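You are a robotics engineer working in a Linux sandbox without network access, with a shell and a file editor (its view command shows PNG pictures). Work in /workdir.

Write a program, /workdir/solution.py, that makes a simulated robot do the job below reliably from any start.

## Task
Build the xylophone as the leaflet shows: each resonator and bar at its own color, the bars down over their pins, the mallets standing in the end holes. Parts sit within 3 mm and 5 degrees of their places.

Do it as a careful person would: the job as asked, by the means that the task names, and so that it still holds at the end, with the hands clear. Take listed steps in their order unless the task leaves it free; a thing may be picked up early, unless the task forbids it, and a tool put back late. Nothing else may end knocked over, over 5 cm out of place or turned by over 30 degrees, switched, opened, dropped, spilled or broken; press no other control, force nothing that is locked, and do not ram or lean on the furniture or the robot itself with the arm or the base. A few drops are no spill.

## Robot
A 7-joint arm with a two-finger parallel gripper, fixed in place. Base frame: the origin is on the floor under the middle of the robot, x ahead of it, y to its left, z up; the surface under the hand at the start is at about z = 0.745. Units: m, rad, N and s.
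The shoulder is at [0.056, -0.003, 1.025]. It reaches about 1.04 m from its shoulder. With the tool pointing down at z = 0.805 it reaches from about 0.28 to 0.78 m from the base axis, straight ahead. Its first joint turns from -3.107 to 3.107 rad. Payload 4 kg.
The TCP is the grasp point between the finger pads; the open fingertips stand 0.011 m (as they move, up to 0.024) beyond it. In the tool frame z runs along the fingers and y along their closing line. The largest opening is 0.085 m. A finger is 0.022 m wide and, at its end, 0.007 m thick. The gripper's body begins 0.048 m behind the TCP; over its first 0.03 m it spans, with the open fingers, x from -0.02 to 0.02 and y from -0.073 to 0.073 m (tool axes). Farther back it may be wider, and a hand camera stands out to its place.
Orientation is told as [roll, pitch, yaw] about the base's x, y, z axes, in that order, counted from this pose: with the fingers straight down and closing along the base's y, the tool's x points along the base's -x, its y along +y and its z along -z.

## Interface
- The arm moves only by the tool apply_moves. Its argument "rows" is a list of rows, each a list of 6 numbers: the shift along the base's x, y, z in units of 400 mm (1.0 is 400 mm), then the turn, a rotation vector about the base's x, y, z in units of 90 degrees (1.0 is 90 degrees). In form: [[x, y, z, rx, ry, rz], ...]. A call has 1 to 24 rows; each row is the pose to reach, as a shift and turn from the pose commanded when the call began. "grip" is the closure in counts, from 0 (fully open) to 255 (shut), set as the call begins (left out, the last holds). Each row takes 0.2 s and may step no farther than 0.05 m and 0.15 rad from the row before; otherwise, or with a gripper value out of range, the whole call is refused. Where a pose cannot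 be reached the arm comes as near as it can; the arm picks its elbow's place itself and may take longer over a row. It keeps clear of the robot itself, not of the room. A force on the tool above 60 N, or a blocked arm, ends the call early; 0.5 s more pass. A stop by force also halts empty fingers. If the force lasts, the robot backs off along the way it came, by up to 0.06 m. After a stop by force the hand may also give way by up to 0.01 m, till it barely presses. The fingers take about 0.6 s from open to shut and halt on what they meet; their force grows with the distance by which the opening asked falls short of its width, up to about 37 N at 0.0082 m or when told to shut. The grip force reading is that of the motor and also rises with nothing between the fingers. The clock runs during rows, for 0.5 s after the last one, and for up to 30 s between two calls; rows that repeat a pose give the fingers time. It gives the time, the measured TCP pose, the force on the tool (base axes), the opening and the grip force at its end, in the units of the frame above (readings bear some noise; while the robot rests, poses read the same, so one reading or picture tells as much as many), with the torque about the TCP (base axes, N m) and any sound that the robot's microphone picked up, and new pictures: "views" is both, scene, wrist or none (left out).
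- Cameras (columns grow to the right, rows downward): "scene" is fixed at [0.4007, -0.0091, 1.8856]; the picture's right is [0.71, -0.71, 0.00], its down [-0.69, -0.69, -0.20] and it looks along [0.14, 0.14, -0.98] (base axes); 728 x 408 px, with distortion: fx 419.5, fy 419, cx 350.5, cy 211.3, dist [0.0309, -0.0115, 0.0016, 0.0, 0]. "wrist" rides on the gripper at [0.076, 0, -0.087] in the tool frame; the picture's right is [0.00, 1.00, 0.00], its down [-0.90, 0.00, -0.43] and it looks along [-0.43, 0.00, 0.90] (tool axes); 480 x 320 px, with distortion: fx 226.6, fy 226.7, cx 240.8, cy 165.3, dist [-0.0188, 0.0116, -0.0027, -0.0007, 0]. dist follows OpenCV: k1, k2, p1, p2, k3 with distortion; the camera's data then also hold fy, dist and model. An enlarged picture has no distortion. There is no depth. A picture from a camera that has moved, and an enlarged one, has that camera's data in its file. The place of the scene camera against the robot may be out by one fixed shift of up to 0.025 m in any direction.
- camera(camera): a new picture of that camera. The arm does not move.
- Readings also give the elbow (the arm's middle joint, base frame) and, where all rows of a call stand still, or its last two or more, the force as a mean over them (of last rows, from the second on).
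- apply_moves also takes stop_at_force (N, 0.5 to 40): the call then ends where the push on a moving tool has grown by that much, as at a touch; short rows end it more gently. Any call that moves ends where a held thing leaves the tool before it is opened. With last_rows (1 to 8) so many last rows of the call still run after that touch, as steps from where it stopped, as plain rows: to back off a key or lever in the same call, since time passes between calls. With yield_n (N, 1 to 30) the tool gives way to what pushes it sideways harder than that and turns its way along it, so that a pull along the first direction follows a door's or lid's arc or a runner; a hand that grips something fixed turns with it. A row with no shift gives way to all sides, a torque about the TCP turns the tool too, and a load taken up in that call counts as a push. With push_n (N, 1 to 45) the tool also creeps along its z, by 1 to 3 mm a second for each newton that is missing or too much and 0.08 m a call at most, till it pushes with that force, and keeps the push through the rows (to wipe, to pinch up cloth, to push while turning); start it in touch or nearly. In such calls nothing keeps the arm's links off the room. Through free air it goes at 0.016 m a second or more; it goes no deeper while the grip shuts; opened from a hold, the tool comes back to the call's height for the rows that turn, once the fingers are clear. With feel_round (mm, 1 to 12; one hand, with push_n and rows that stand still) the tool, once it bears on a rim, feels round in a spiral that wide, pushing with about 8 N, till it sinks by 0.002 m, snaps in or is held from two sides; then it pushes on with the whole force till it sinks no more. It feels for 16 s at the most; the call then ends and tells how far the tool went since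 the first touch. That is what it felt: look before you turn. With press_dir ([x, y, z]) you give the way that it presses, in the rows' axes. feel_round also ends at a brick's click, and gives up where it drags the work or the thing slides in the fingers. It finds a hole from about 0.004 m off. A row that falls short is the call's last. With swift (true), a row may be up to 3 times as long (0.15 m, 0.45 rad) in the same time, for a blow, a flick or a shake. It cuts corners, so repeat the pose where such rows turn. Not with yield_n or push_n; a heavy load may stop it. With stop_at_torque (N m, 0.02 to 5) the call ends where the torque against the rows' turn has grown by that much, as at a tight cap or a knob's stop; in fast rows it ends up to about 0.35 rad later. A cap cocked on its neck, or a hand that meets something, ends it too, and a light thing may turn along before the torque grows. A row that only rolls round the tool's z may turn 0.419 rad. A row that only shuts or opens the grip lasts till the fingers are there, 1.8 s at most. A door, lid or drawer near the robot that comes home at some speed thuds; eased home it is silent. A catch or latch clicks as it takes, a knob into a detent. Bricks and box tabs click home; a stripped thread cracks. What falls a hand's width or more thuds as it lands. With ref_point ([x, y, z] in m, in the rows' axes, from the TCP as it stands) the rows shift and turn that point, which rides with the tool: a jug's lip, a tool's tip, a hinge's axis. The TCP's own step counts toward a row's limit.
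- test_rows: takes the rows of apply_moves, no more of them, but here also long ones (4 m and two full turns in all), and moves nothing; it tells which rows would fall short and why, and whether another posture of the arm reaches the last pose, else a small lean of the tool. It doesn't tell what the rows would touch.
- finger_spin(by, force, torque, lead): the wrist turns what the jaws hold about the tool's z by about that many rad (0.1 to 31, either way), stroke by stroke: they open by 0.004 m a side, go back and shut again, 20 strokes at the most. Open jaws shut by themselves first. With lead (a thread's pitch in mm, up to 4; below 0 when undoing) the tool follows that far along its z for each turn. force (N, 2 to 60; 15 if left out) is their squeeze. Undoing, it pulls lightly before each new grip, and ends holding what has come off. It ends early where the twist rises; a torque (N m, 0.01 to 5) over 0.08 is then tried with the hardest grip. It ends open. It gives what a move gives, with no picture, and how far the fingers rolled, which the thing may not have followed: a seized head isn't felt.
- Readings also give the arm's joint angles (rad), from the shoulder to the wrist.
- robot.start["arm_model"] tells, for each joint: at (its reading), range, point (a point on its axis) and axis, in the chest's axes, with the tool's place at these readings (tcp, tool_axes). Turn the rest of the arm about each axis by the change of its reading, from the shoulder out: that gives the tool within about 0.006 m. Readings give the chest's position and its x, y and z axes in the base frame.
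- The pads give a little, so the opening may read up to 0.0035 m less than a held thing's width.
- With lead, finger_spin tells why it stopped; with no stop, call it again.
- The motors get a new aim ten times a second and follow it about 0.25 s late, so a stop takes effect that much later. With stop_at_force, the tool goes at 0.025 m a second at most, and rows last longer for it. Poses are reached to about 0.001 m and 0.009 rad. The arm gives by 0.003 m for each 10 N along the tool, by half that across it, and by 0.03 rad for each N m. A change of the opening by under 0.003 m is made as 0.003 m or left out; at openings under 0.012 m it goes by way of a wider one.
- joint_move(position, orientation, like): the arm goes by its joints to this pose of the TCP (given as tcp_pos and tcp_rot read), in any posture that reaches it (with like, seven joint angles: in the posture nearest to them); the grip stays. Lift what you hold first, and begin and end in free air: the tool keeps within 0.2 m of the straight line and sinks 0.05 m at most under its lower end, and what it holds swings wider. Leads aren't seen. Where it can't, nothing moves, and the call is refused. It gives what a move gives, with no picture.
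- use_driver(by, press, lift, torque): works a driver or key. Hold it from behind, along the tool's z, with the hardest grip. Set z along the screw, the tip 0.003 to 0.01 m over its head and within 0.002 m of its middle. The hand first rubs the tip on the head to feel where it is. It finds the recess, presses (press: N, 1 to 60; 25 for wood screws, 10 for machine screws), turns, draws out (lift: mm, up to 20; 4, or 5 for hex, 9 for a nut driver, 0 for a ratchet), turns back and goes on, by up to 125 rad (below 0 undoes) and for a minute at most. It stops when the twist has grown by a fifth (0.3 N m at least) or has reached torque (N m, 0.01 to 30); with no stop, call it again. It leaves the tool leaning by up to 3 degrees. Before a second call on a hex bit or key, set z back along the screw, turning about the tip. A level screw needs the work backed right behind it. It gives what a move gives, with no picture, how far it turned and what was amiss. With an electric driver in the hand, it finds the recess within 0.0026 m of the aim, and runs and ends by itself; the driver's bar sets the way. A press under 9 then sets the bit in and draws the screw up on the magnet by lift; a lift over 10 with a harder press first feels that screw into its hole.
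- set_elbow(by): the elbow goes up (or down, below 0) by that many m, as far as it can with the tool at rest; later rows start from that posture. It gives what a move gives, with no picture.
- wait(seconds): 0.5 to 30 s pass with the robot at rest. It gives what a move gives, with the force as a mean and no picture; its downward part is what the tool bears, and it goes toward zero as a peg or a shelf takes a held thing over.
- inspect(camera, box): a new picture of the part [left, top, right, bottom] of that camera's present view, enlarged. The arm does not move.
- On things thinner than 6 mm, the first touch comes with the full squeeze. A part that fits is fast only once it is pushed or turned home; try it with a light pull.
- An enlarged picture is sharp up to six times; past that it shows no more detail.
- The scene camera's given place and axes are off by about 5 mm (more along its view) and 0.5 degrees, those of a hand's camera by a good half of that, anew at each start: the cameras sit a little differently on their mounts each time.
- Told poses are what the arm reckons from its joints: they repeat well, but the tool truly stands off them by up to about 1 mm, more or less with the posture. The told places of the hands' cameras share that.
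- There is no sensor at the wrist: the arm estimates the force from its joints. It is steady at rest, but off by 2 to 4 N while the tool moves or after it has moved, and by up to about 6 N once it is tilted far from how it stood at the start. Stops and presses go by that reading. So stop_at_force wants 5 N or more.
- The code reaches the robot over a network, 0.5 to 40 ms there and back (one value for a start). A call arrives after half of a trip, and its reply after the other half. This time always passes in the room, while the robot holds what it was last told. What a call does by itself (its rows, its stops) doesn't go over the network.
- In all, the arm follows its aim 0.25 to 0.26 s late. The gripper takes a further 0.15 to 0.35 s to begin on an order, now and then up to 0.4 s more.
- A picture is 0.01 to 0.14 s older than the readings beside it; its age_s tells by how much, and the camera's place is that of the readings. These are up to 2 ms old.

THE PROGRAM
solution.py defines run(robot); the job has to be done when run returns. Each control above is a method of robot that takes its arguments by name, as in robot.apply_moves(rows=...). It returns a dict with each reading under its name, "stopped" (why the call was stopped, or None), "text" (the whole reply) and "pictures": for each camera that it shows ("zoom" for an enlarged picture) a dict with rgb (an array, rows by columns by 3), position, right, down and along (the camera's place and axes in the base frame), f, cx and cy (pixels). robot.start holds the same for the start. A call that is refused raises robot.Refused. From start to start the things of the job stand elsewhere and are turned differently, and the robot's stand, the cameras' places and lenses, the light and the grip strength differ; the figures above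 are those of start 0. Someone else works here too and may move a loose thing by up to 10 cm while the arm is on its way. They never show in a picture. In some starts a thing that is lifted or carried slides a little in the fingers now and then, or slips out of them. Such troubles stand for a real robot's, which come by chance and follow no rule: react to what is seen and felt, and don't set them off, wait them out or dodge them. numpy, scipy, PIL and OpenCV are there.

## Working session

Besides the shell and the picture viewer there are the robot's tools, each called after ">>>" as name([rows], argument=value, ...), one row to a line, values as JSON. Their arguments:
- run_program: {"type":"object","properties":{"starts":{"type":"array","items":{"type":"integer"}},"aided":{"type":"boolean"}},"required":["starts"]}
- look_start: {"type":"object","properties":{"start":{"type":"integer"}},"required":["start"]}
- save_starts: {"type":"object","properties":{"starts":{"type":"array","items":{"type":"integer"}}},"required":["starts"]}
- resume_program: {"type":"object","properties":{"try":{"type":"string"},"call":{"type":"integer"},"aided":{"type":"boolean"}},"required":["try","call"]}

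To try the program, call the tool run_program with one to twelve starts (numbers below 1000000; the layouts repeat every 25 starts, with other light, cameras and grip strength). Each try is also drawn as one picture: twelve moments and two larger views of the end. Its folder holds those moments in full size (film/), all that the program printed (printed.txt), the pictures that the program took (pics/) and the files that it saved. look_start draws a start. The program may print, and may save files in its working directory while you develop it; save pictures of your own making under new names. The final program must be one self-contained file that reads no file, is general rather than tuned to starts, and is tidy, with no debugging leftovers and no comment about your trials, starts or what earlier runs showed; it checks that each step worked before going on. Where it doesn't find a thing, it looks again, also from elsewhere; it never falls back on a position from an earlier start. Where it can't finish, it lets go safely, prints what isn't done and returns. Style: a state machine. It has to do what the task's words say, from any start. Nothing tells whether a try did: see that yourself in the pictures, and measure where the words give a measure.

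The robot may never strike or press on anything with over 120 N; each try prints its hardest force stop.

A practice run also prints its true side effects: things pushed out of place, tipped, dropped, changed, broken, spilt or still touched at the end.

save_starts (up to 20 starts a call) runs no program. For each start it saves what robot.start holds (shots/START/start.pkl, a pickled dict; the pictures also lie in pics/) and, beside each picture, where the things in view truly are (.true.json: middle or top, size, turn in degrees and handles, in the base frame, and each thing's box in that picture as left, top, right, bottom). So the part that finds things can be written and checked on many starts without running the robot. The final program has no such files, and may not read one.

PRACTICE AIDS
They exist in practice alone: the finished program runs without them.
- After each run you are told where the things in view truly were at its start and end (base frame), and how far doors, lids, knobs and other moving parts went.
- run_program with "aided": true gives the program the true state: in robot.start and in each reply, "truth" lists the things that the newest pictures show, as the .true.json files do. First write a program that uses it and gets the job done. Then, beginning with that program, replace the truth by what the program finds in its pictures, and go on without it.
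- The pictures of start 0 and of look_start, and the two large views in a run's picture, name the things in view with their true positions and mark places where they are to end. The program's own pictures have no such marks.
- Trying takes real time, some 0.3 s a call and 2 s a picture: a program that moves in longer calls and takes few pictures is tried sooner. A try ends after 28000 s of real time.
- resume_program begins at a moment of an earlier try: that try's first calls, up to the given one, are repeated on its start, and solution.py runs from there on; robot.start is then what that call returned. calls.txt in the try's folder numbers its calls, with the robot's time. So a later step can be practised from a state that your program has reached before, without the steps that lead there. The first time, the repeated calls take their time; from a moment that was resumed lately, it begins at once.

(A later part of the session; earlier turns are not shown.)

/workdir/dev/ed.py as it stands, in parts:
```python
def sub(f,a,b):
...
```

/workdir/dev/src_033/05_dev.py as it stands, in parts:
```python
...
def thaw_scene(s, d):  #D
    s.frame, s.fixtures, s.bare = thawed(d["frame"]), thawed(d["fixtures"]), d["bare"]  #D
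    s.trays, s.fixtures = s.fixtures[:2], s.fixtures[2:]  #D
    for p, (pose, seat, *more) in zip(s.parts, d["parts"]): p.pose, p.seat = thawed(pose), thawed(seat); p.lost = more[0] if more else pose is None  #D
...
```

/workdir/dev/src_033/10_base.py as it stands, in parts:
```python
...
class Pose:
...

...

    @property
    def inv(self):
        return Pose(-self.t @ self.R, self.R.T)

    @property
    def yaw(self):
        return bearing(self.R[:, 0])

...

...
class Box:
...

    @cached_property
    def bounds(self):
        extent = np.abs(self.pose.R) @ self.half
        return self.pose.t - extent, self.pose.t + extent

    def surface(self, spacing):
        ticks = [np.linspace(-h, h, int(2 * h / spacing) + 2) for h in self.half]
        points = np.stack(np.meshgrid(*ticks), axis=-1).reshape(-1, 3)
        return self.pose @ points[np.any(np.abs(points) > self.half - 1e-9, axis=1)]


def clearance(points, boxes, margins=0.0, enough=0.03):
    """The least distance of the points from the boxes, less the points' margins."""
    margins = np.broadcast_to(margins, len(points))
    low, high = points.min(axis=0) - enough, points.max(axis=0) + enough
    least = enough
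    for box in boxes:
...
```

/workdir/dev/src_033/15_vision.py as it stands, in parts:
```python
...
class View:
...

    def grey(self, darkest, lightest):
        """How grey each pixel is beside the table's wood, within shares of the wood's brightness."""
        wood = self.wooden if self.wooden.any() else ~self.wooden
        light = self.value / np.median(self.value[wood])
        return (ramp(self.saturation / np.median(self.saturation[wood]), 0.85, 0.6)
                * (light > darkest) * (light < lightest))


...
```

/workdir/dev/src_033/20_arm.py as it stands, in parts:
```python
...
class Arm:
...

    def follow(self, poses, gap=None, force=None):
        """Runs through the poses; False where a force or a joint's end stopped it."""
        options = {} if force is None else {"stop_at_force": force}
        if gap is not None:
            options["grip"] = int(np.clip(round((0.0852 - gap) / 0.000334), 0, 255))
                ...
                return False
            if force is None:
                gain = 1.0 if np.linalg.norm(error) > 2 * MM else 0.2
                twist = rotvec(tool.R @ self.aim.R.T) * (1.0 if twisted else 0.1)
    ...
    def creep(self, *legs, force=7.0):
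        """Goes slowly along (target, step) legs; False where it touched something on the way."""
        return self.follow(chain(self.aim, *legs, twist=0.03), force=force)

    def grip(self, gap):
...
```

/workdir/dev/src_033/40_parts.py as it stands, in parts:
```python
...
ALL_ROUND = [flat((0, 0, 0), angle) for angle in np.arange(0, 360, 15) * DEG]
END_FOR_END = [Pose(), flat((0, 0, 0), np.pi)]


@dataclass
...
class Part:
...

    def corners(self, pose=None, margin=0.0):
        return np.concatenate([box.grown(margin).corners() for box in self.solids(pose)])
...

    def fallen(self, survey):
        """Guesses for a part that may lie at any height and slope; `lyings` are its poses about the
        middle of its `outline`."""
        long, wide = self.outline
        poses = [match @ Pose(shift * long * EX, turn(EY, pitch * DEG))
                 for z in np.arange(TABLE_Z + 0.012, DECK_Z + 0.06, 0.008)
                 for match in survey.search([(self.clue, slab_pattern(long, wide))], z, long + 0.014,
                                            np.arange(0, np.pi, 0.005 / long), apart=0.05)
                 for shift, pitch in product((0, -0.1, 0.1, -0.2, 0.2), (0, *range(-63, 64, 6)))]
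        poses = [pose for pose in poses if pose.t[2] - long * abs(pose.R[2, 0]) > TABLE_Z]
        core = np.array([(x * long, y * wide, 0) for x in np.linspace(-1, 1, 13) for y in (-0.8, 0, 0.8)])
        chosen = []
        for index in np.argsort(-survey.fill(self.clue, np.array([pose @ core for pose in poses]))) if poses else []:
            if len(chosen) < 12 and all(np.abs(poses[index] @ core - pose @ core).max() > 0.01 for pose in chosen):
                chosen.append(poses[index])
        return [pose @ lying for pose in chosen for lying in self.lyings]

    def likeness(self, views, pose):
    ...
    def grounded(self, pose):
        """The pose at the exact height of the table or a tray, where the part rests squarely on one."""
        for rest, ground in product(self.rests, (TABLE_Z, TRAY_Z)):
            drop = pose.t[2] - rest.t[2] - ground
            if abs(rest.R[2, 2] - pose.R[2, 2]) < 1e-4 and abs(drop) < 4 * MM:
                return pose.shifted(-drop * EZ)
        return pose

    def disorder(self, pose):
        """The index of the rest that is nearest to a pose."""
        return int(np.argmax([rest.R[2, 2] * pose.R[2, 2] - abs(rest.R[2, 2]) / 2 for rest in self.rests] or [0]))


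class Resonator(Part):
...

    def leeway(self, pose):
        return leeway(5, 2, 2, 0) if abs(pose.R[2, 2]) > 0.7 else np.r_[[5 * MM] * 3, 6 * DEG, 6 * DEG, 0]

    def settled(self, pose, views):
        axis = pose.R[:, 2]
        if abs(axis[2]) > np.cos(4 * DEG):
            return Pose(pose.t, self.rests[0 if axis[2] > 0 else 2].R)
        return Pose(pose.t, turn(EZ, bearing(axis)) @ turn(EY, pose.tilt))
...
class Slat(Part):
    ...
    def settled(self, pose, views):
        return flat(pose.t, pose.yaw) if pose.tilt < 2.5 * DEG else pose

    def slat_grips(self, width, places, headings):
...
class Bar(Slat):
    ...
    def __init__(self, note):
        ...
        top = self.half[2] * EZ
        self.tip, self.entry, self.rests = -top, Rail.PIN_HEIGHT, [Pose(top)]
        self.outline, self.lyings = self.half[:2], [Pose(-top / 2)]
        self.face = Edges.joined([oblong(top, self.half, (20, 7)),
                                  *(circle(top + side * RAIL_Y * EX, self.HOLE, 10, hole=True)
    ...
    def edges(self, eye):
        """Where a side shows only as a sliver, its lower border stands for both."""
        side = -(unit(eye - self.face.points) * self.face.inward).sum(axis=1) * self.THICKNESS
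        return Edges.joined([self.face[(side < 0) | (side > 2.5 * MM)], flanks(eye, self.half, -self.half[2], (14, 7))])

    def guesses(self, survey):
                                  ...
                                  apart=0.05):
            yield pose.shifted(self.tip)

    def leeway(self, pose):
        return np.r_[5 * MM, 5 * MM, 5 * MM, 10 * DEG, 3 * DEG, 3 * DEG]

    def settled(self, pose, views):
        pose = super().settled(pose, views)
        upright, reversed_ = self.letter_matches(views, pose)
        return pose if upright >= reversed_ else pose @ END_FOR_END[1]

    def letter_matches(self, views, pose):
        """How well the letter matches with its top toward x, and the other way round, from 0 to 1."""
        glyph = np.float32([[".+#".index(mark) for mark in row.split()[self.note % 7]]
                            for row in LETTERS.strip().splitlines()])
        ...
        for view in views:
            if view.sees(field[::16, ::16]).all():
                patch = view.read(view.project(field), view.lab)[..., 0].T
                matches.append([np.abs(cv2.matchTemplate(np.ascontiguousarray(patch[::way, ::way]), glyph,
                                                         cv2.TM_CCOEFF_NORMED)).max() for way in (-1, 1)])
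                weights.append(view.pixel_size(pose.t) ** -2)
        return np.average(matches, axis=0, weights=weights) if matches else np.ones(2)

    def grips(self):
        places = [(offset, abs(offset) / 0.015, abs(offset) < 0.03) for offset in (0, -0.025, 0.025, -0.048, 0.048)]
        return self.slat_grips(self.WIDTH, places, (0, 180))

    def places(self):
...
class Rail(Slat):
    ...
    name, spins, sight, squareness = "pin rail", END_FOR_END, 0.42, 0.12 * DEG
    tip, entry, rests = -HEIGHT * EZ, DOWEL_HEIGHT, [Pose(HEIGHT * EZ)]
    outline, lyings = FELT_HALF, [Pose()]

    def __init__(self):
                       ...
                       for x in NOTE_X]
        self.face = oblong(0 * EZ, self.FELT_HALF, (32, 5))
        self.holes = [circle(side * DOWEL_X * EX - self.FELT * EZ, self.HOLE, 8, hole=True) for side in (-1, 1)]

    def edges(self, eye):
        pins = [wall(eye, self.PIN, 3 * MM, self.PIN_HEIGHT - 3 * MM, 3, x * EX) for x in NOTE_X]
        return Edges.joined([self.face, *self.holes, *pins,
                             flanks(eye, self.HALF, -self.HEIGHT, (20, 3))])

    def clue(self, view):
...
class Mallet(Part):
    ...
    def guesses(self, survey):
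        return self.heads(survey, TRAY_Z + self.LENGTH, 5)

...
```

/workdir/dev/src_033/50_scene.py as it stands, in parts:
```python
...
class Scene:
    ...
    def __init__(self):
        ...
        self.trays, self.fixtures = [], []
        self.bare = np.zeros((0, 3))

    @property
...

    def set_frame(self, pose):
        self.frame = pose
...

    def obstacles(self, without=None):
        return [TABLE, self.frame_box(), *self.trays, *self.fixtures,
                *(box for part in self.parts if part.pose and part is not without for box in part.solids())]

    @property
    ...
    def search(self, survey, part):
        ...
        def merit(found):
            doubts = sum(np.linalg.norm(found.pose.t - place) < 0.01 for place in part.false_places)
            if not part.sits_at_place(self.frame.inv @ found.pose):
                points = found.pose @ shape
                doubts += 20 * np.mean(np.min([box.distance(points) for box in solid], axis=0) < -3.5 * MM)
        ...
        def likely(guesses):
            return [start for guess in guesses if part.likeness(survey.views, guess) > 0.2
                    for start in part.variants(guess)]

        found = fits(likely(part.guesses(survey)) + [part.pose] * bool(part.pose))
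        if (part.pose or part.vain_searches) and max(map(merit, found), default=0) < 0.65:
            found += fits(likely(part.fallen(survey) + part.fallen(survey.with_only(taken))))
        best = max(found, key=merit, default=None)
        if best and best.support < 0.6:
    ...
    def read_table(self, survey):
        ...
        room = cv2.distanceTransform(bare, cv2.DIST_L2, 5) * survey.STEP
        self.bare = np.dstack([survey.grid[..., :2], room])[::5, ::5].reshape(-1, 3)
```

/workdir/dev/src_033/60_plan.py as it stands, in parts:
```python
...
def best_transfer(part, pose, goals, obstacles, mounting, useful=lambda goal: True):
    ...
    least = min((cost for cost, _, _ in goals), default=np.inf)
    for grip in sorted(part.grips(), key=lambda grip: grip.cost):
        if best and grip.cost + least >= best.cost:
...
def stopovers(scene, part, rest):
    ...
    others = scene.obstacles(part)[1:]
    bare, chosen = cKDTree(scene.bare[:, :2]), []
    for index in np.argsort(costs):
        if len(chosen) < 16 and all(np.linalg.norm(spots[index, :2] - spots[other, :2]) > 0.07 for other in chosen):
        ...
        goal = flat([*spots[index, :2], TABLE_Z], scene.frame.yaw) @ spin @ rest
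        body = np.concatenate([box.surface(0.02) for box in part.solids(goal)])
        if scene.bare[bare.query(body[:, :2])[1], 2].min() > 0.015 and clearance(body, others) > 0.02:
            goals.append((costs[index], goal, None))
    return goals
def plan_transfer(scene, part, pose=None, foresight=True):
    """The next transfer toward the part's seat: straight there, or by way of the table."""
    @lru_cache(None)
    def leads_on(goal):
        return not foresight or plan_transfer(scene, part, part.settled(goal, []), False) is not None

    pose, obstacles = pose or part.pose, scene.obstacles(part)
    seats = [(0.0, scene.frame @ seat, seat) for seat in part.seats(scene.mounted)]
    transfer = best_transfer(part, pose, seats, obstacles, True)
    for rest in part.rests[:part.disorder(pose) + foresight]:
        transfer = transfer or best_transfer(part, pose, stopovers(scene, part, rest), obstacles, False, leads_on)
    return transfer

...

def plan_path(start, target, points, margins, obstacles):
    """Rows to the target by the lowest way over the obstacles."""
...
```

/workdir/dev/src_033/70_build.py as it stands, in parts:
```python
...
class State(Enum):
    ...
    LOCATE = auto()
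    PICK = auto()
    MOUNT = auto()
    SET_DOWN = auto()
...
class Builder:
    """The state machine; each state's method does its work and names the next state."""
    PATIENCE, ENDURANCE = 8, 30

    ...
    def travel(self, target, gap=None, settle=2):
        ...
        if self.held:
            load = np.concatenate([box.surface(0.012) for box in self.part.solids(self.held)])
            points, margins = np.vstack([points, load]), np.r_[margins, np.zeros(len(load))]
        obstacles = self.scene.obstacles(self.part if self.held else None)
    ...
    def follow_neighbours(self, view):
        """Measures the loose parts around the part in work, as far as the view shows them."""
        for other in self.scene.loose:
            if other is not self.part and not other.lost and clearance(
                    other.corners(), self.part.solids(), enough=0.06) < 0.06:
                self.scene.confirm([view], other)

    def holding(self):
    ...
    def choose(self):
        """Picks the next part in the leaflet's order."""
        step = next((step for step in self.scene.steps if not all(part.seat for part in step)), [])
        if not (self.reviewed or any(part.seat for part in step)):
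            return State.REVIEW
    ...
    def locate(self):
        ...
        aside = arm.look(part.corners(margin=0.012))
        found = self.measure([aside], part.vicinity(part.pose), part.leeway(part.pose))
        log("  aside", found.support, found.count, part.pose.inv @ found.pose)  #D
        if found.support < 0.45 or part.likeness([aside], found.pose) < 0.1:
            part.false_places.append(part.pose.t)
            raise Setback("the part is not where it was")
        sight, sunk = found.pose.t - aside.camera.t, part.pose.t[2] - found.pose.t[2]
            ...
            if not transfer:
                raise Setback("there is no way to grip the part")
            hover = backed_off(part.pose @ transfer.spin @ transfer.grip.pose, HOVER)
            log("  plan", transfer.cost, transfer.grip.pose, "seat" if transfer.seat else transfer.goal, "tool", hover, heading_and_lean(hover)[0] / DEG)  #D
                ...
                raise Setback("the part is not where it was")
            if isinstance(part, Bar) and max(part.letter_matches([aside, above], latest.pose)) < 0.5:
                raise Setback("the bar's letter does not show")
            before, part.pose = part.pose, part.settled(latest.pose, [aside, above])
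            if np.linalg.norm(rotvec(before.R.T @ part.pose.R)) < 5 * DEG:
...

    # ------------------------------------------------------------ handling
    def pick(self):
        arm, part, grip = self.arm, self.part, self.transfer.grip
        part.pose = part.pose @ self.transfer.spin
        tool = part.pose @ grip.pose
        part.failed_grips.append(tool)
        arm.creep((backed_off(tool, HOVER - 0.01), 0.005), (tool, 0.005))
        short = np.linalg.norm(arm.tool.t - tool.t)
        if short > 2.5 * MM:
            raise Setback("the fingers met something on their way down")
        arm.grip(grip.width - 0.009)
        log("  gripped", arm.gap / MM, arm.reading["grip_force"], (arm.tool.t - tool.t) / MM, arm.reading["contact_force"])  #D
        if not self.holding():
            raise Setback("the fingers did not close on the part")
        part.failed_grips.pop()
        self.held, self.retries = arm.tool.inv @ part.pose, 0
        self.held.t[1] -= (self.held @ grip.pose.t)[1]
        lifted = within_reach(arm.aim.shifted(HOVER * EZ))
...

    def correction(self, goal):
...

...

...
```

View /workdir/pics/a.png

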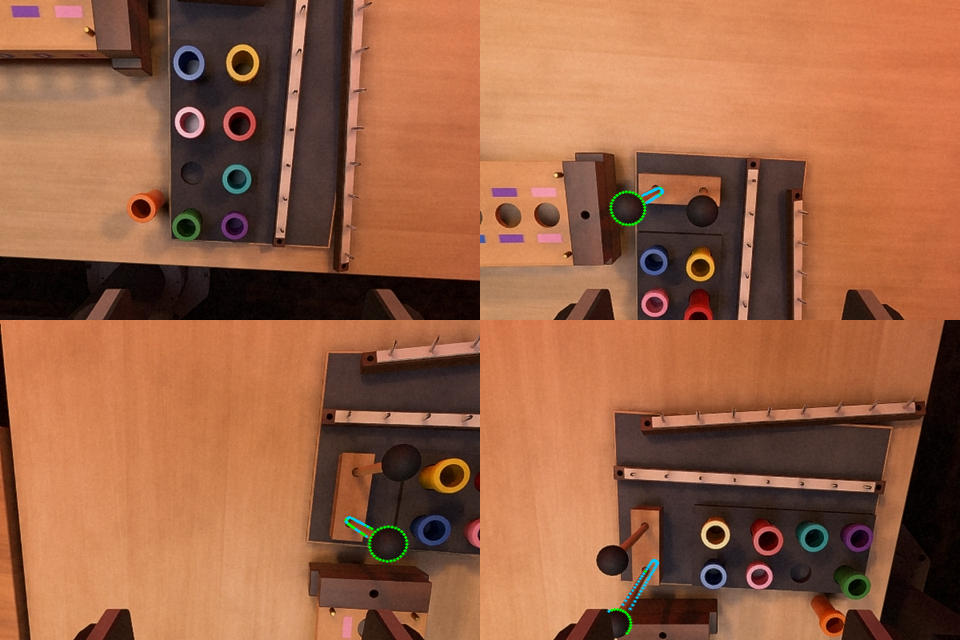

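```bash
cd /workdir/dev && python3 - <<'EOF'
from ed import sub
# ---- vision
sub('15','''    def grey(self, darkest, lightest):
        """How grey each pixel is beside the table's wood, within shares of the wood's brightness."""
        wood = self.wooden if self.wooden.any() else ~self.wooden
        light = self.value / np.median(self.value[wood])
        return (ramp(self.saturation / np.median(self.saturation[wood]), 0.85, 0.6)
                * (light > darkest) * (light < lightest))
''','''    @cached_property
    def beside_wood(self):
        """Each pixel's saturation and brightness as shares of those of the table's wood."""
        wood = self.wooden if self.wooden.any() else ~self.wooden
        return [image / np.median(image[wood]) for image in (self.saturation, self.value)]

    def grey(self, darkest, lightest):
        """How grey each pixel is, within shares of the wood's brightness."""
        saturation, light = self.beside_wood
        return ramp(saturation, 0.85, 0.6) * (light > darkest) * (light < lightest)

    @cached_property
    def dark_brown(self):
        saturation, light = self.beside_wood
        return self.hue_near(16, 18) * ramp(saturation, 0.6, 0.85) * ramp(light, 0.7, 0.55)
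''')
# ---- parts
sub('40','''END_FOR_END = [Pose(), flat((0, 0, 0), np.pi)]
''','''END_FOR_END = [Pose(), flat((0, 0, 0), np.pi)]
ROLLS = [Pose(R=turn(EX, angle * DEG)) for angle in (0, 90, -90, 180)]
''')
sub('40','''        for rest, ground in product(self.rests, (TABLE_Z, TRAY_Z)):
            drop = pose.t[2] - rest.t[2] - ground
            if abs(rest.R[2, 2] - pose.R[2, 2]) < 1e-4 and abs(drop) < 4 * MM:
''','''        for rest, ground in product(self.rests, (TABLE_Z, TRAY_Z)):
            drop = pose.t[2] - rest.t[2] - ground
            if self.nearness(pose, rest) > np.cos(0.5 * DEG) and abs(drop) < 4 * MM:
''')
sub('40','''    def disorder(self, pose):
        """The index of the rest that is nearest to a pose."""
        return int(np.argmax([rest.R[2, 2] * pose.R[2, 2] - abs(rest.R[2, 2]) / 2 for rest in self.rests] or [0]))
''','''    def nearness(self, pose, rest):
        """The cosine of the angle by which a pose is tipped from a rest."""
        return max(pose.R[2] @ spin.R @ rest.R[2] for spin in self.spins)

    def disorder(self, pose):
        """The index of the rest that is nearest to a pose."""
        return int(np.argmax([self.nearness(pose, rest) for rest in self.rests]))
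''')
sub('40','''    def corners(self, pose=None, margin=0.0):''','''    def surface(self, pose=None, spacing=0.01):
        return np.concatenate([box.surface(spacing) for box in self.solids(pose)])

    @cached_property
    def all_grips(self):
        return sorted(self.grips(), key=lambda grip: grip.cost)

    def corners(self, pose=None, margin=0.0):''')
sub('40','''        return flat(pose.t, pose.yaw) if pose.tilt < 2.5 * DEG else pose
''','''        up = pose.R @ pose.R[2].round()
        square = np.abs(pose.R[2]).max() > np.cos(2.5 * DEG)
        return Pose(pose.t, swing(up, EZ) @ pose.R) if square else pose
''')
sub('40','''        self.tip, self.entry, self.rests = -top, Rail.PIN_HEIGHT, [Pose(top)]
        self.outline, self.lyings = self.half[:2], [Pose(-top / 2)]
''','''        self.tip, self.entry = -top, Rail.PIN_HEIGHT
        on_end = [Pose(R=turn(EY, side * np.pi / 2)) for side in (-1, 1)]
        self.rests = [way.shifted(np.abs(way.R[2]) @ self.half * EZ) for way in ROLLS[:1] + on_end + ROLLS[1:]]
        self.outline, self.lyings = self.half[:2], [Pose(-top / 2), ROLLS[1]]
''')
sub('40','''        """Where a side shows only as a sliver, its lower border stands for both."""
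        side = -(unit(eye - self.face.points) * self.face.inward).sum(axis=1) * self.THICKNESS
        return Edges.joined([self.face[(side < 0) | (side > 2.5 * MM)], flanks(eye, self.half, -self.half[2], (14, 7))])
''','''        """The face that shows broadest and its sides; the far border of a mere sliver stands for both."""
        roll = max(ROLLS, key=lambda roll: eye @ roll.R[:, 2] * np.abs(self.half @ roll.R[:, 1]))
        eye, half = eye @ roll.R, np.abs(self.half @ roll.R)
        face = self.face if half[1] > half[2] else oblong(half[2] * EZ, half, (20, 5))
        side = -(unit(eye - face.points) * face.inward).sum(axis=1) * 2 * half[2]
        return Edges.joined([face[(side < 0) | (side > 2.5 * MM)], flanks(eye, half, -half[2], (14, 7))]).placed(roll)
''')
sub('40','''        pose = super().settled(pose, views)
        upright, reversed_ = self.letter_matches(views, pose)
        return pose if upright >= reversed_ else pose @ END_FOR_END[1]

    def letter_matches(self, views, pose):
        """How well the letter matches with its top toward x, and the other way round, from 0 to 1."""
''','''        """The letter tells which way round it lies; where a blank face shows, it is on the other."""
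        pose = super().settled(pose, views)
        ways = [pose @ roll @ spin for roll in (ROLLS[0], ROLLS[3]) for spin in END_FOR_END]
        return max(ways, key=lambda way: self.letter_match(views, way))

    def letter_match(self, views, pose):
        """How well the letter matches, from 0 to 1; a half where no view shows its place."""
''')
sub('40','''            if view.sees(field[::16, ::16]).all():
                patch = view.read(view.project(field), view.lab)[..., 0].T
                matches.append([np.abs(cv2.matchTemplate(np.ascontiguousarray(patch[::way, ::way]), glyph,
                                                         cv2.TM_CCOEFF_NORMED)).max() for way in (-1, 1)])
                weights.append(view.pixel_size(pose.t) ** -2)
        return np.average(matches, axis=0, weights=weights) if matches else np.ones(2)
''','''            facing = unit(view.camera.t - pose.t) @ pose.R[:, 2]
            if facing > 0.3 and view.sees(field[::16, ::16]).all():
                patch = np.ascontiguousarray(view.read(view.project(field), view.lab)[::-1, ::-1, 0].T)
                matches.append(np.abs(cv2.matchTemplate(patch, glyph, cv2.TM_CCOEFF_NORMED)).max())
                weights.append(facing / view.pixel_size(pose.t) ** 2)
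        return np.average(matches, weights=weights) if matches else 0.5
''')
sub('40','''        places = [(offset, abs(offset) / 0.015, abs(offset) < 0.03) for offset in (0, -0.025, 0.025, -0.048, 0.048)]
        return self.slat_grips(self.WIDTH, places, (0, 180))
''','''        """Slanting grips at its ends serve to turn it over, by standing it on end."""
        places = [(offset, abs(offset) / 0.015, abs(offset) < 0.03) for offset in (0, -0.025, 0.025, -0.048, 0.048)]
        yield from self.slat_grips(self.WIDTH, places, (0, 180))
        for roll, end, heading, pitch, play in product((0, 90, -90, 180), (-1, 1), (0, 180), (45, 32, 58), (8, 3)):
            R = turn(EX, roll * DEG)
            long, wide, high = np.abs(self.half @ R)
            point = R @ (end * (long - 0.025), 0, 2 * MM - high + 0.011 * np.sin(pitch * DEG))
            yield pinch(point, 2 * wide, play * MM, 7 - play / 4 + (pitch != 45), False, 0, end * pitch, roll,
                        heading, 8 * MM)
''')
sub('40','''    tip, entry, rests = -HEIGHT * EZ, DOWEL_HEIGHT, [Pose(HEIGHT * EZ)]
''','''    tip, entry, rests = -HEIGHT * EZ, DOWEL_HEIGHT, [Pose(HEIGHT * EZ), ROLLS[1].shifted(HALF[1] * EZ)]
''')
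sub('40','''        self.face = oblong(0 * EZ, self.FELT_HALF, (32, 5))
''','''        self.wood = Box.spanning((-long, -wide, -self.HEIGHT), (long, wide, -self.FELT))
        self.face = oblong(0 * EZ, self.FELT_HALF, (32, 5))
''')
sub('40','''        pins = [wall(eye, self.PIN, 3 * MM, self.PIN_HEIGHT - 3 * MM, 3, x * EX) for x in NOTE_X]
        return Edges.joined([self.face, *self.holes, *pins,
                             flanks(eye, self.HALF, -self.HEIGHT, (20, 3))])
''','''        pins = Edges.joined([wall(eye, self.PIN, 3 * MM, self.PIN_HEIGHT - 3 * MM, 3, x * EX) for x in NOTE_X])
        if eye[2] > abs(eye[1]) / 2:
            return Edges.joined([self.face, *self.holes, pins, flanks(eye, self.HALF, -self.HEIGHT, (20, 3))])
        rolled, half = self.wood.pose @ ROLLS[1 if eye[1] < 0 else 2], self.wood.half[[0, 2, 1]]
        side = [oblong(half[2] * EZ, half, (28, 5)), flanks(rolled.inv @ eye, half, -half[2], (14, 3))]
        return Edges.joined([Edges.joined(side).placed(rolled), pins[~self.wood.hides(eye, pins.points)]])
''')
sub('40','''    def leeway(self, pose):
        return np.r_[6 * MM, 5 * MM, 5 * MM, 10 * DEG, 2 * DEG, 2 * DEG]

    def grips(self):
        """Gripped toward one end, that end stays in the camera's view."""
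        return self.slat_grips(2 * self.HALF[1], ((0.076, 0, True), (0, 3, False)), (0,))
''','''    def fallen(self, survey):
        side = [(lambda view: view.dark_brown, slab_pattern(*self.HALF))]
        return super().fallen(survey) + [
            match @ roll @ self.wood.pose.inv for ground in (TABLE_Z, TRAY_Z) for roll in ROLLS[1:3]
            for match in survey.search(side, ground + self.HALF[1], 0.18, np.arange(0, 180, 1.5) * DEG, count=3)]

    def leeway(self, pose):
        return np.r_[6 * MM, 5 * MM, 5 * MM, 10 * DEG, 2 * DEG, 2 * DEG]

    def grips(self):
        """Gripped toward one end, that end stays in the camera's view. On its side, it is taken by two pins."""
        yield from self.slat_grips(2 * self.HALF[1], ((0.076, 0, True), (0, 3, False)), (0,))
        pitch = NOTE_X[1] - NOTE_X[0]
        for x, roll, heading in product(np.arange(-3, 4) * pitch, (45, 58, 70, 90), (-90, 90)):
            point = (x, 0.011 * np.cos(roll * DEG) + 1.5 * MM - self.HALF[1], 0.011 * np.sin(roll * DEG) + 3 * MM)
            yield pinch(point, pitch + 2 * self.PIN, 5 * MM, 4 + abs(x) / 0.03 + roll / 45, False, 0, 0, -roll, heading)
''')
sub('40','''        return self.heads(survey, TRAY_Z + self.LENGTH, 5)''','''        return self.heads(survey, TRAY_Z + self.LENGTH, 16)''')
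# ---- scene
sub('50','''    def obstacles(self, without=None):
        return [TABLE, self.frame_box(), *self.trays, *self.fixtures,
                *(box for part in self.parts if part.pose and part is not without for box in part.solids())]
''','''    def obstacles(self, *without):
        return [TABLE, self.frame_box(), *self.trays, *self.fixtures,
                *(box for part in self.parts if part.pose and part not in without for box in part.solids())]

    def neighbours(self, part):
        """The loose parts close to a part, the nearest first."""
        body = part.surface()
        gaps = {other: clearance(body, other.solids(), enough=0.06)
                for other in self.loose if other is not part and not other.lost}
        return sorted((other for other in gaps if gaps[other] < 0.06), key=gaps.get)

    def room_at(self, points):
        """How far the bare table reaches around each point."""
        return self.bare[cKDTree(self.bare[:, :2]).query(points[..., :2])[1], 2]
''')
sub('50','''    def set_frame(self, pose):''','''    @property
    def step(self):
        """The parts of the leaflet's first step that is not done."""
        return next((step for step in self.steps if not all(part.seat for part in step)), [])

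    def set_frame(self, pose):''')
sub('50','''            doubts = sum(np.linalg.norm(found.pose.t - place) < 0.01 for place in part.false_places)
''','''            doubts = sum(np.linalg.norm(found.pose.t - place) < 0.01 for place in part.false_places)
            doubts += max(np.linalg.norm(found.pose.t - SHOULDER) - REACH[1] - WRIST_TO_TCP + 0.08, 0) / 0.02
''')
sub('50','''            return [start for guess in guesses if part.likeness(survey.views, guess) > 0.2
                    for start in part.variants(guess)]

        found = fits(likely(part.guesses(survey)) + [part.pose] * bool(part.pose))
        if (part.pose or part.vain_searches) and max(map(merit, found), default=0) < 0.65:
            found += fits(likely(part.fallen(survey) + part.fallen(survey.with_only(taken))))
''','''            starts = [guess for guess in guesses if part.likeness(survey.views, guess) > 0.2]
            ranked = sorted(zip(fits(starts), starts), key=lambda pair: -merit(pair[0]))
            return [other for first, start in ranked[:6] for other in [first, *fits(part.variants(start)[1:])]]

        found = likely([*part.guesses(survey)] + [part.pose] * bool(part.pose))
        if (part.setbacks or part.pose or part.vain_searches) and max(map(merit, found), default=0) < 0.65:
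            found += likely(part.fallen(survey) + part.fallen(survey.with_only(taken)))
''')
# ---- planning
sub('60','''    for grip in sorted(part.grips(), key=lambda grip: grip.cost):''','''    for grip in part.all_grips:''')
sub('60','''    bare, chosen = cKDTree(scene.bare[:, :2]), []
''','''    chosen = []
''')
sub('60','''        body = np.concatenate([box.surface(0.02) for box in part.solids(goal)])
        if scene.bare[bare.query(body[:, :2])[1], 2].min() > 0.015 and clearance(body, others) > 0.02:
''','''        body = part.surface(goal, 0.02)
        if scene.room_at(body).min() > 0.015 and clearance(body, others) > 0.02:
''')
sub('50','''        return self.bare[cKDTree(self.bare[:, :2]).query(points[..., :2])[1], 2]''','''        return self.bare[self.bare_index.query(points[:, :2])[1], 2]''')
sub('50','''        self.bare = np.zeros((0, 3))
''','''        self.bare = self.bare_index = None
''')
sub('50','''[::5, ::5].reshape(-1, 3)''','''[::5, ::5].reshape(-1, 3)
        self.bare_index = cKDTree(self.bare[:, :2])''')
sub('05','''    s.trays, s.fixtures = s.fixtures[:2]''','''    if s.bare is not None and len(s.bare): s.bare_index = cKDTree(s.bare[:, :2])  #D
    s.trays, s.fixtures = s.fixtures[:2]''')
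sub('60','''    """The next transfer toward the part's seat: straight there, or by way of the table."""
    @lru_cache(None)
    def leads_on(goal):
        return not foresight or plan_transfer(scene, part, part.settled(goal, []), False) is not None

    pose, obstacles = pose or part.pose, scene.obstacles(part)
    seats = [(0.0, scene.frame @ seat, seat) for seat in part.seats(scene.mounted)]
''','''    """The next transfer toward the part's seat: straight there, or by way of the table.

    A part that is not yet due only goes to the table.
    """
    @lru_cache(None)
    def leads_on(goal):
        return not (foresight and due) or plan_transfer(scene, part, part.settled(goal, []), False) is not None

    pose, obstacles, due = pose or part.pose, scene.obstacles(part), part in scene.step
    seats = [(0.0, scene.frame @ seat, seat) for seat in (part.seats(scene.mounted) if due else [])]
''')
sub('60','''def plan_path(''','''def plan_clearing(scene, part):
    """A loose neighbour that keeps the fingers from the part and can be taken away, or None."""
    def grippable(*without):
        obstacles = scene.obstacles(part, *without)
        return any(effort(tool, grip, grip.opening, HOVER, obstacles) < np.inf for grip in part.all_grips
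                   for spin in part.spins for tool in [part.pose @ spin @ grip.pose] if gripping(tool))

    near = scene.neighbours(part)[:4]
    if grippable() or not grippable(*near):
        return None
    near.sort(key=lambda other: not grippable(other))
    return next((other for other in near if plan_transfer(scene, other)), None)


def plan_drag(scene, part):
    """Where the shut fingertips press on the part and the shift that brings it into the open, or None."""
    obstacles, body = scene.obstacles(part), part.surface()
    walls = [box for box in obstacles if box.bounds[1][2] > body[:, 2].min() + 0.005]
    floors = [box.grown(0.015) for box in scene.trays + part.solids()]
    tightest, shifts = min(clearance(body, walls), 0) - 1 * MM, []
    for angle, distance in product(np.arange(0, 360, 15) * DEG, (0.03, 0.06, 0.09, 0.12)):
        shift = distance * level(angle)
        rooms = [clearance(body + along * level(angle), walls, enough=0.04) for along in np.arange(distance, 0, -0.007)]
        ground = (body + shift) * (1, 1, 0) + TRAY_Z * EZ
        unknown = np.mean((scene.room_at(ground) == 0) & (np.min([box.distance(ground) for box in floors], axis=0) > 0))
        if min(rooms) > tightest and unknown < 0.1:
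            far = max(abs(np.hypot(*(body + shift).mean(axis=0)[:2]) - 0.55) - 0.15, 0)
            shifts.append((0.15 * distance + 0.3 * far + 0.1 * unknown - rooms[0], shift))
    box = max(part.solids(), key=lambda box: box.half.max())
    spine = box.pose.R[:, box.half.argmax()] * box.half.max()
    ridge = box.pose.t + (box.bounds[1][2] - box.pose.t[2] - abs(spine[2])) * EZ
    shut, touches = pinch(0 * EZ, 0, 0, 0), []
    for share, heading, lean in product((0, -0.48, 0.48, -0.85, 0.85), np.arange(0, 360, 30) * DEG,
                                        np.arange(-45, 46, 15) * DEG):
        R = down(heading, np.cross(level(heading), EZ) * lean)
        tool = Pose(ridge + share * spine - R @ (-0.011 * np.sign(R[2, 0].round(3)), 0, tip_depth(0)), R)
        touches.append((effort(tool, shut, 0, HOVER, obstacles) + 8 * abs(share) + 3 * abs(lean), tool))
    touches = sorted((touch for touch in touches if touch[0] < np.inf), key=lambda touch: touch[0])[:40]
    return next(((tool, shift) for _, shift in sorted(shifts, key=lambda option: option[0]) for _, tool in touches
                 if all(effort(tool.shifted(share * shift), shut, 0, HOVER, obstacles) < np.inf
                        for share in (1, 0.6, 0.3))), None)


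def plan_path(''')
# ---- arm
sub('20','''    def follow(self, poses, gap=None, force=None):
        """Runs through the poses; False where a force or a joint's end stopped it."""
        options = {} if force is None else {"stop_at_force": force}
''','''    def follow(self, poses, gap=None, **options):
        """Runs through the poses; False where a force or a joint's end stopped it."""
        free = not options
''')
sub('20','''            if force is None:
''','''            if free:
''')
sub('20','''twist=0.03), force=force)
''','''twist=0.03), stop_at_force=force)

    def wipe(self, shift, force=9.0):
        """Shifts the tool while it presses downward."""
        self.follow([self.aim] * 3 + between(self.aim, self.aim.shifted(shift), 0.005), push_n=force,
                    press_dir=[0, 0, -1])
        self.aim = Pose(self.tool.t, self.aim.R)
''')
# ---- build
sub('70','''    PICK = auto()
''','''    MAKE_ROOM = auto()
    DRAG = auto()
    PICK = auto()
''')
sub('70','PATIENCE, ENDURANCE = 8, 30','PATIENCE, ENDURANCE = 12, 40')
sub('70','''            load = np.concatenate([box.surface(0.012) for box in self.part.solids(self.held)])
''','''            load = self.part.surface(self.held, 0.012)
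''')
sub('70','''        for other in self.scene.loose:
            if other is not self.part and not other.lost and clearance(
                    other.corners(), self.part.solids(), enough=0.06) < 0.06:
                self.scene.confirm([view], other)
''','''        for other in self.scene.neighbours(self.part):
            self.scene.confirm([view], other)
''')
sub('70','''        step = next((step for step in self.scene.steps if not all(part.seat for part in step)), [])
''','''        step = self.scene.step
''')
sub('70','''        found = self.measure([aside], part.vicinity(part.pose), part.leeway(part.pose))
''','''        found = self.measure([aside], part.vicinity(part.pose), part.leeway(part.pose), margin=0.1)
''')
sub('70','''        if found.support < 0.45 or part.likeness([aside], found.pose) < 0.1:
            part.false_places.append(part.pose.t)
''','''        if found.support < 0.45 or (part.likeness([aside], found.pose) < 0.1
                                    and part.likeness([arm.look()], found.pose) < 0.1):
            part.false_places.append(part.pose.t)
            part.pose = part.pose if len(part.false_places) % 2 else None
''')
sub('70','''                raise Setback("there is no way to grip the part")
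''','''                return State.MAKE_ROOM
''')
sub('70','''            if isinstance(part, Bar) and max(part.letter_matches([aside, above], latest.pose)) < 0.5:
                raise Setback("the bar's letter does not show")
''','')
sub('70','''    # ------------------------------------------------------------ handling
''','''    # ------------------------------------------------------------ handling
    def make_room(self):
        """Turns to a neighbour that is in the way of the part, or else has the part dragged."""
        self.part.setbacks += 1
        neighbour = plan_clearing(self.scene, self.part)
        self.part = neighbour or self.part
        return State.LOCATE if neighbour else State.DRAG

    def drag(self):
        """Presses the shut fingertips on the part and draws it into the open."""
        arm, part, plan = self.arm, self.part, plan_drag(self.scene, self.part)
        if not plan:
            raise Setback("there is no way to grip the part")
        tool, shift = plan
        log("  drag", tool, shift / MM)  #D
        self.transfer = None
        self.travel(backed_off(tool, HOVER), gap=0.0)
        if arm.creep((backed_off(tool, 0.01), 0.005), (backed_off(tool, -0.01), 0.002), force=6.0):
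            raise Setback("the fingertips did not meet the part")
        if arm.tool.t[2] > tool.t[2] + 0.006:
            raise Setback("the fingers met something on their way down")
        log("  touched", (arm.tool.t - tool.t) / MM, arm.reading["contact_force"])  #D
        arm.wipe(shift)
        log("  wiped", (arm.tool.t - tool.t) / MM, arm.reading["contact_force"])  #D
        self.rise()
        part.pose, part.lost = part.pose.shifted(shift), True
        return State.SEARCH

''')
sub('70','''        part.setbacks += 1
        return State.LOCATE

    def check''','''        part.setbacks += 1
        return State.LOCATE if part in self.scene.step else State.CHOOSE

    def check''')
EOF
python3 build.py; cat ts.py; Q=1 python3 - <<'EOF'
from lib import *
# letter statistics: true letter, reversed letter and a blank stretch
T=[];B=[];Rv=[]
for d in sorted(glob.glob('/workdir/runs/033_*')):
    R=Run(os.path.basename(d))
    for k,x in enumerate(R.recs):
        if x[0].endswith(' bar') and x[1]=='rest' and x[6]>.7 and k%2:
            p,V,a,b,sup=R.rec(k)
            m=sorted(p.letter_match(V,b@s) for s in END_FOR_END); T.append(m[1]); Rv.append(m[1]-m[0])
            if p.note<2: B.append(p.letter_match(V,b@Pose(.066*EX)))
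print(len(T),np.sort(T)[:10],np.sort(Rv)[:8],np.sort(B)[-12:])
EOF
```

```text
2246 lines
from lib import *
ims=[]
for a in sys.argv[1:]:
    r,c=a.split(':'); c=int(c)
    s,part,V=redo_search(r,c); ims.append(showfit(V[1],part,part.pose,1.0))
    if not part.lost:
        t=plan_transfer(s,part); print('   plan',t and (round(t.cost,1),t.seat is not None))
show(tile(ims,3))
179 [0.93 0.93 0.93 0.94 0.94 0.94 0.94 0.94 0.94 0.94] [0.02 0.02 0.03 0.03 0.03 0.03 0.03 0.03] [0.34 0.34 0.35 0.35 0.4  0.41 0.44 0.51 0.53 0.55 0.6  0.6 ]
```

```bash
cd /workdir/dev && python3 - <<'EOF'
from ed import sub
sub('40','from 0 to 1; a half where no view shows its place."""','from 0 to 1; between a letter and a blank where no view shows it."""')
sub('40','if matches else 0.5','if matches else 0.7')
EOF
python3 build.py; python3 - <<'EOF'
from lib import *
s,part,V=redo_search('033_start139',339); ims=[showfit(v,part,part.pose,1.0) for v in V]
print(part.pose.t,part.pose.R,part.disorder(part.pose))
t0=time.time(); t=plan_transfer(s,part); print('plan',t and (t.cost,t.goal.t,part.disorder(t.goal)),time.time()-t0)
if not t: why(s,part); t0=time.time(); print(plan_clearing(s,part),plan_drag(s,part),time.time()-t0)
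s=snap('033_start149',35); W=views_after('033_start149',35,9); t0=time.time(); s.take_in(W); print(time.time()-t0)
part=s.parts[9]; ims+=[showfit(W[i],part,part.pose,1.0) for i in (6,7,8)]
for p in s.parts[:8]: p.seat=p.places()[0]; p.pose=s.frame@p.seat
t0=time.time(); t=plan_transfer(s,part); print('plan',t and (t.cost,t.goal.t,part.disorder(t.goal),t.grip.pose.t),time.time()-t0)
show(tile(ims,3))
EOF
```

```text
2246 lines
  search teal bar 0.48 157 0.48 <477.0 120.0 781.7 y111.3 t89.1>
033_start139 339 took 10.7
[0.48 0.12 0.78] [[-0.33  0.13  0.93]
 [ 0.85 -0.38  0.36]
 [ 0.4   0.92  0.02]] 3
plan (np.float64(6.700405711449669), array([ 0.4 , -0.1 ,  0.82]), 1) 2.0546774864196777
  search pin rail 0.26 305 0.26 <313.8 89.0 769.0 y-90.0 t10.1>
11.423682451248169Traceback (most recent call last):
  File "<stdin>", line 7, in <module>
  File "/workdir/dev/lib.py", line 37, in showfit
    e=part.edges(pose.inv@view.camera.t).placed(pose); e=e[view.sees(e.points)]
                 ^^^^^^^^
AttributeError: 'NoneType' object has no attribute 'inv'
```

View /workdir/pics/a.png

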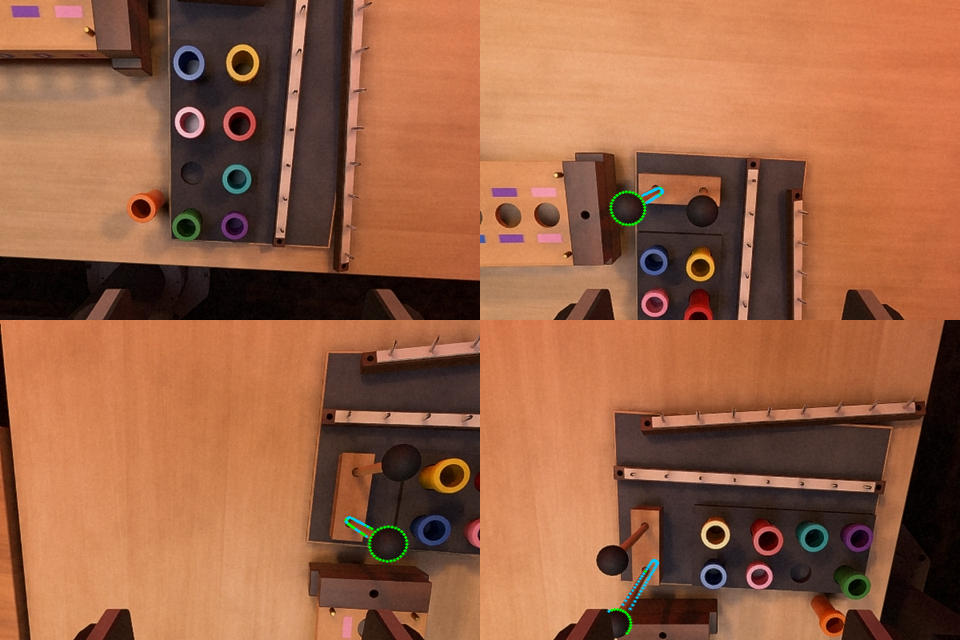

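```bash
cd /workdir/dev && python3 - <<'EOF'
from lib import *
s,part,V=redo_search('033_start139',339); ims=[showfit(v,part,part.pose,1.0) for v in V]
true=flat((.476,.124,.768),111.3*DEG)@ROLLS[1]
f=best_fit(V,part.edges,part.vicinity(true),part.leeway(true),4*MM,[s.frame_box().grown(-2*MM)]); log(f.support,f.count,f.pose)
ims+=[showfit(v,part,f.pose,1.0) for v in V]
s=snap('033_start149',35); W=views_after('033_start149',35,9); s.parts[9].vain_searches=1; t0=time.time(); s.take_in(W); print(time.time()-t0)
part=s.parts[9]; ims+=[showfit(W[i],part,part.pose,1.0) if part.pose else np.uint8(W[i].dark_brown[...,None].repeat(3,2)*255) for i in (6,7,8)]
show(tile(ims,3))
for p in s.parts[:8]: p.seat=p.places()[0]; p.pose=s.frame@p.seat
t0=time.time(); t=plan_transfer(s,part); print('plan',t and (t.cost,t.goal.t,part.disorder(t.goal),t.grip.pose.t),time.time()-t0)
EOF
```

```text
  search teal bar 0.48 157 0.48 <477.0 120.0 781.7 y111.3 t89.1>
033_start139 339 took 10.6
0.90 153 <475.8 124.3 767.7 y111.2 t88.0>
  search pin rail 0.97 293 0.97 <641.5 -417.6 755.9 y-0.3 t89.7>
55.706860303878784
plan (np.float64(10.704533950969397), array([0.36, 0.09, 0.75]), 1, array([-0.04,  0.02,  0.01])) 1.50439453125
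```

View /workdir/pics/a.png

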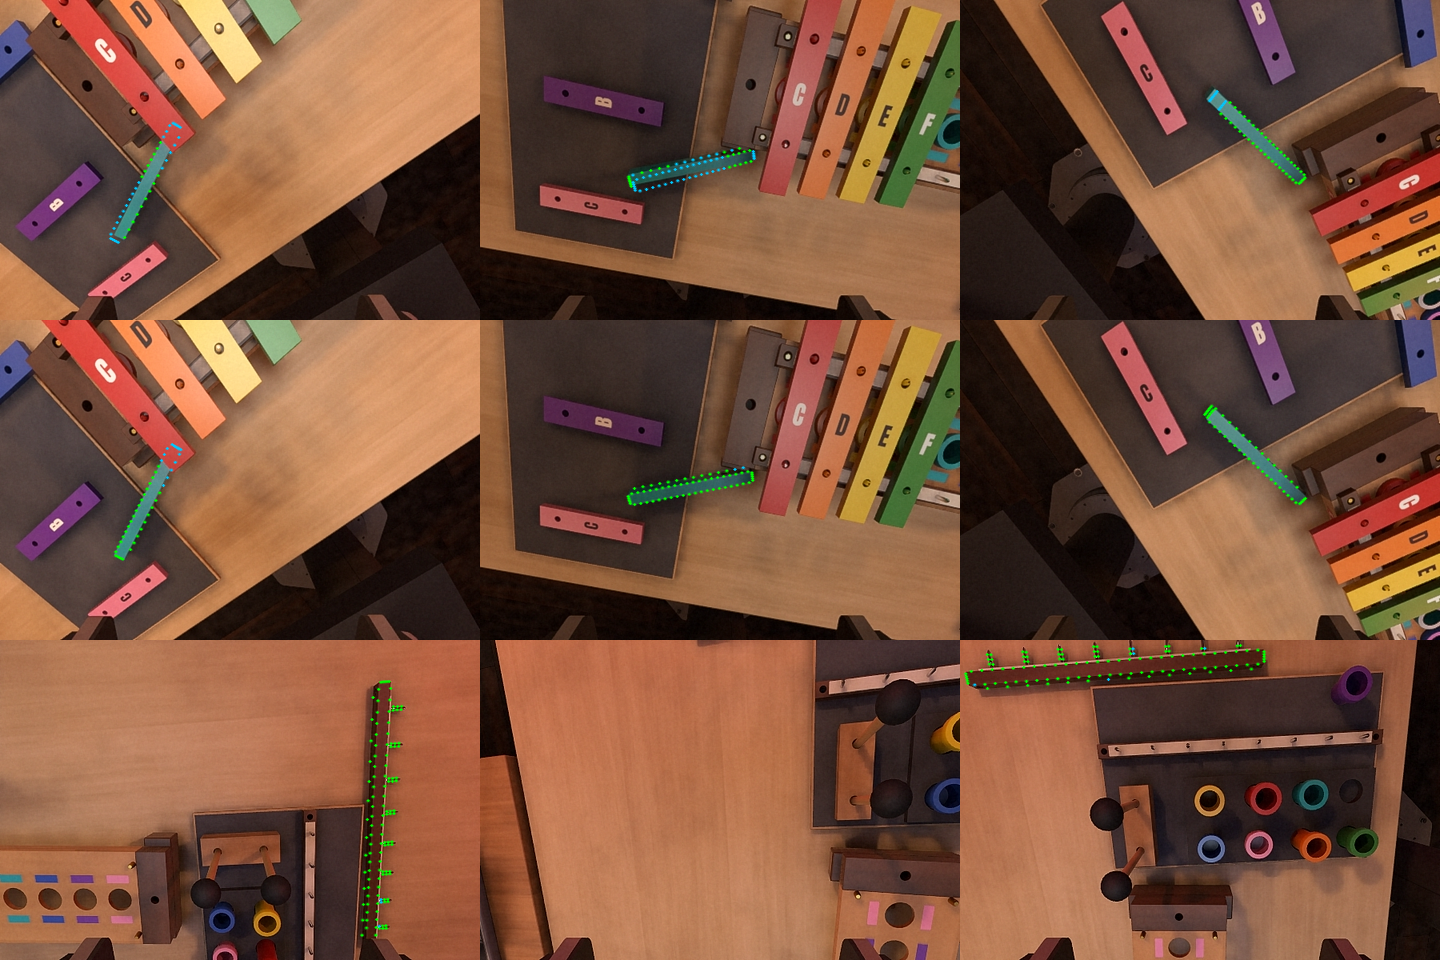

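```bash
cd /workdir/dev && python3 - <<'EOF'
from ed import sub
sub('40','''    def fallen(self, survey):
        """Guesses for a part that may lie at any height''','''    def toppled(self, survey):
        """Guesses for a part that lies level, but on the wrong side."""
        return []

    def fallen(self, survey):
        """Guesses for a part that may lie at any height''')
sub('40','''    def fallen(self, survey):
        side = [(lambda view: view.dark_brown, slab_pattern(*self.HALF))]
        return super().fallen(survey) + [
            match @ roll @ self.wood.pose.inv for ground in (TABLE_Z, TRAY_Z) for roll in ROLLS[1:3]
            for match in survey.search(side, ground + self.HALF[1], 0.18, np.arange(0, 180, 1.5) * DEG, count=3)]
''','''    def toppled(self, survey):
        side = [(lambda view: view.dark_brown, slab_pattern(*self.HALF))]
        for ground in (TABLE_Z, TRAY_Z):
            for match in survey.search(side, ground + self.HALF[1], 0.18, np.arange(0, 180, 1.5) * DEG, count=3):
                yield from (match @ roll @ self.wood.pose.inv for roll in ROLLS[1:3])
''')
sub('40','''            yield pose.shifted(self.tip)

''','''            yield pose.shifted(self.tip)

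    def toppled(self, survey):
        edge = [(self.clue, slab_pattern(self.half[0], self.half[2], halo=0.01))]
        for ground in (TABLE_Z, TRAY_Z):
            for pose in survey.search(edge, ground + self.half[1], self.half[0] + 0.014, np.arange(0, 180, 3) * DEG):
                yield pose @ ROLLS[1]

''')
sub('50','''        if (part.setbacks or part.pose or part.vain_searches) and max(map(merit, found), default=0) < 0.65:
''','''        if max(map(merit, found), default=0) < 0.65:
            found += likely(part.toppled(survey))
        if (part.setbacks or part.pose or part.vain_searches) and max(map(merit, found), default=0) < 0.65:
''')
EOF
python3 build.py; python3 - <<'EOF'
from lib import *
s,part,V=redo_search('033_start139',339); print(part.pose.R,[part.letter_match(V,part.pose@r@sp) for r in (ROLLS[0],ROLLS[3]) for sp in END_FOR_END])
t=plan_transfer(s,part); print('plan',t and (t.cost,t.goal.t,part.disorder(t.goal)))
s0=snap('033_start149',15); W=views_after('033_start149',15,9); t0=time.time(); s0.take_in(W); print(time.time()-t0)
s=snap('033_start135',90); p=s.parts[2]; t0=time.time(); o=plan_clearing(s,p); log('clear',o and o.name,o and o.pose,time.time()-t0); log(plan_drag(s,p),time.time()-t0)
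s=snap('031_start100'); p=s.parts[15]
for q in s.parts[:15]: q.seat=q.seats(s.mounted)[0]; q.pose=s.frame@q.seat
t0=time.time(); o=plan_clearing(s,p); log('clear',o and o.name,time.time()-t0); d=plan_drag(s,p); log(d[0],d[1]/MM,time.time()-t0)
EOF
```

```text
2258 lines
  search teal bar 0.92 153 0.92 <475.9 124.4 767.9 y111.2 t87.4>
033_start139 339 took 1.2
[[-0.36 -0.    0.93]
 [ 0.93 -0.12  0.36]
 [ 0.11  0.99  0.04]] [0.7, 0.7, 0.7, 0.7]
plan (np.float64(7.317782626914056), array([ 0.4 , -0.1 ,  0.82]), 1)
  search red bar 1.00 138 1.00 <477.5 401.0 762.2 y-88.1 t4.7>
  search orange bar 0.93 211 0.93 <604.2 397.5 761.9 y-88.1 t1.9>
  search yellow bar 0.96 218 0.96 <352.3 389.1 762.2 y-88.0 t0.4>
  search green bar 0.88 209 0.88 <562.1 404.1 762.1 y-88.2 t2.7>
  search teal bar 0.93 174 0.93 <435.8 391.8 761.3 y-88.0 t2.5>
  search blue bar 0.88 171 0.88 <645.9 406.7 762.7 y-88.1 t1.3>
  search purple bar 0.97 195 0.97 <520.2 394.6 762.4 y-88.2 t0.8>
  search pink bar 0.92 179 0.92 <393.7 398.6 761.7 y-87.9 t1.5>
  search pin rail 0.84 466 0.84 <505.7 -319.3 771.2 y-1.1 t1.4>
  search pin rail 0.85 348 0.85 <641.7 -420.9 753.0 y-0.2 t73.0>
  search mallet 0.82 187 0.82 <628.1 -205.5 936.6 y-94.5 t2.1>
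  search mallet 0.80 186 0.80 <627.1 -262.2 936.4 y-94.5 t1.3>
  search red resonator 0.89 226 0.89 <488.1 -259.2 836.7 y-94.5 t1.9>
  search orange resonator 0.79 183 0.79 <431.0 -201.7 826.2 y-94.5 t1.5>
  search yellow resonator 0.88 270 0.88 <546.0 -260.0 819.2 y-94.5 t1.3>
  search green resonator 0.88 201 0.88 <372.9 -200.6 814.6 y-94.5 t1.4>
  search teal resonator 0.90 139 0.90 <430.1 -257.9 808.4 y-94.5 t0.3>
  search blue resonator 0.88 295 0.88 <547.0 -204.0 802.5 y-94.5 t1.3>
  search purple resonator 0.89 130 0.89 <384.9 -367.2 796.9 y-94.5 t0.4>
  search pink resonator 0.83 285 0.83 <488.9 -202.8 794.5 y-94.5 t0.3>
29.181167125701904
clear None None 0.12
<631.2 -450.1 804.7 y-30.0 t150.0> [-0.1, 0.0, 0.0] 0.76Traceback (most recent call last):
  File "<stdin>", line 7, in <module>
  File "/workdir/dev/src/40_parts.py", line 126, in seats
    return [free[0] @ spin for spin in self.spins]
            ~~~~^^^
IndexError: list index out of range
```

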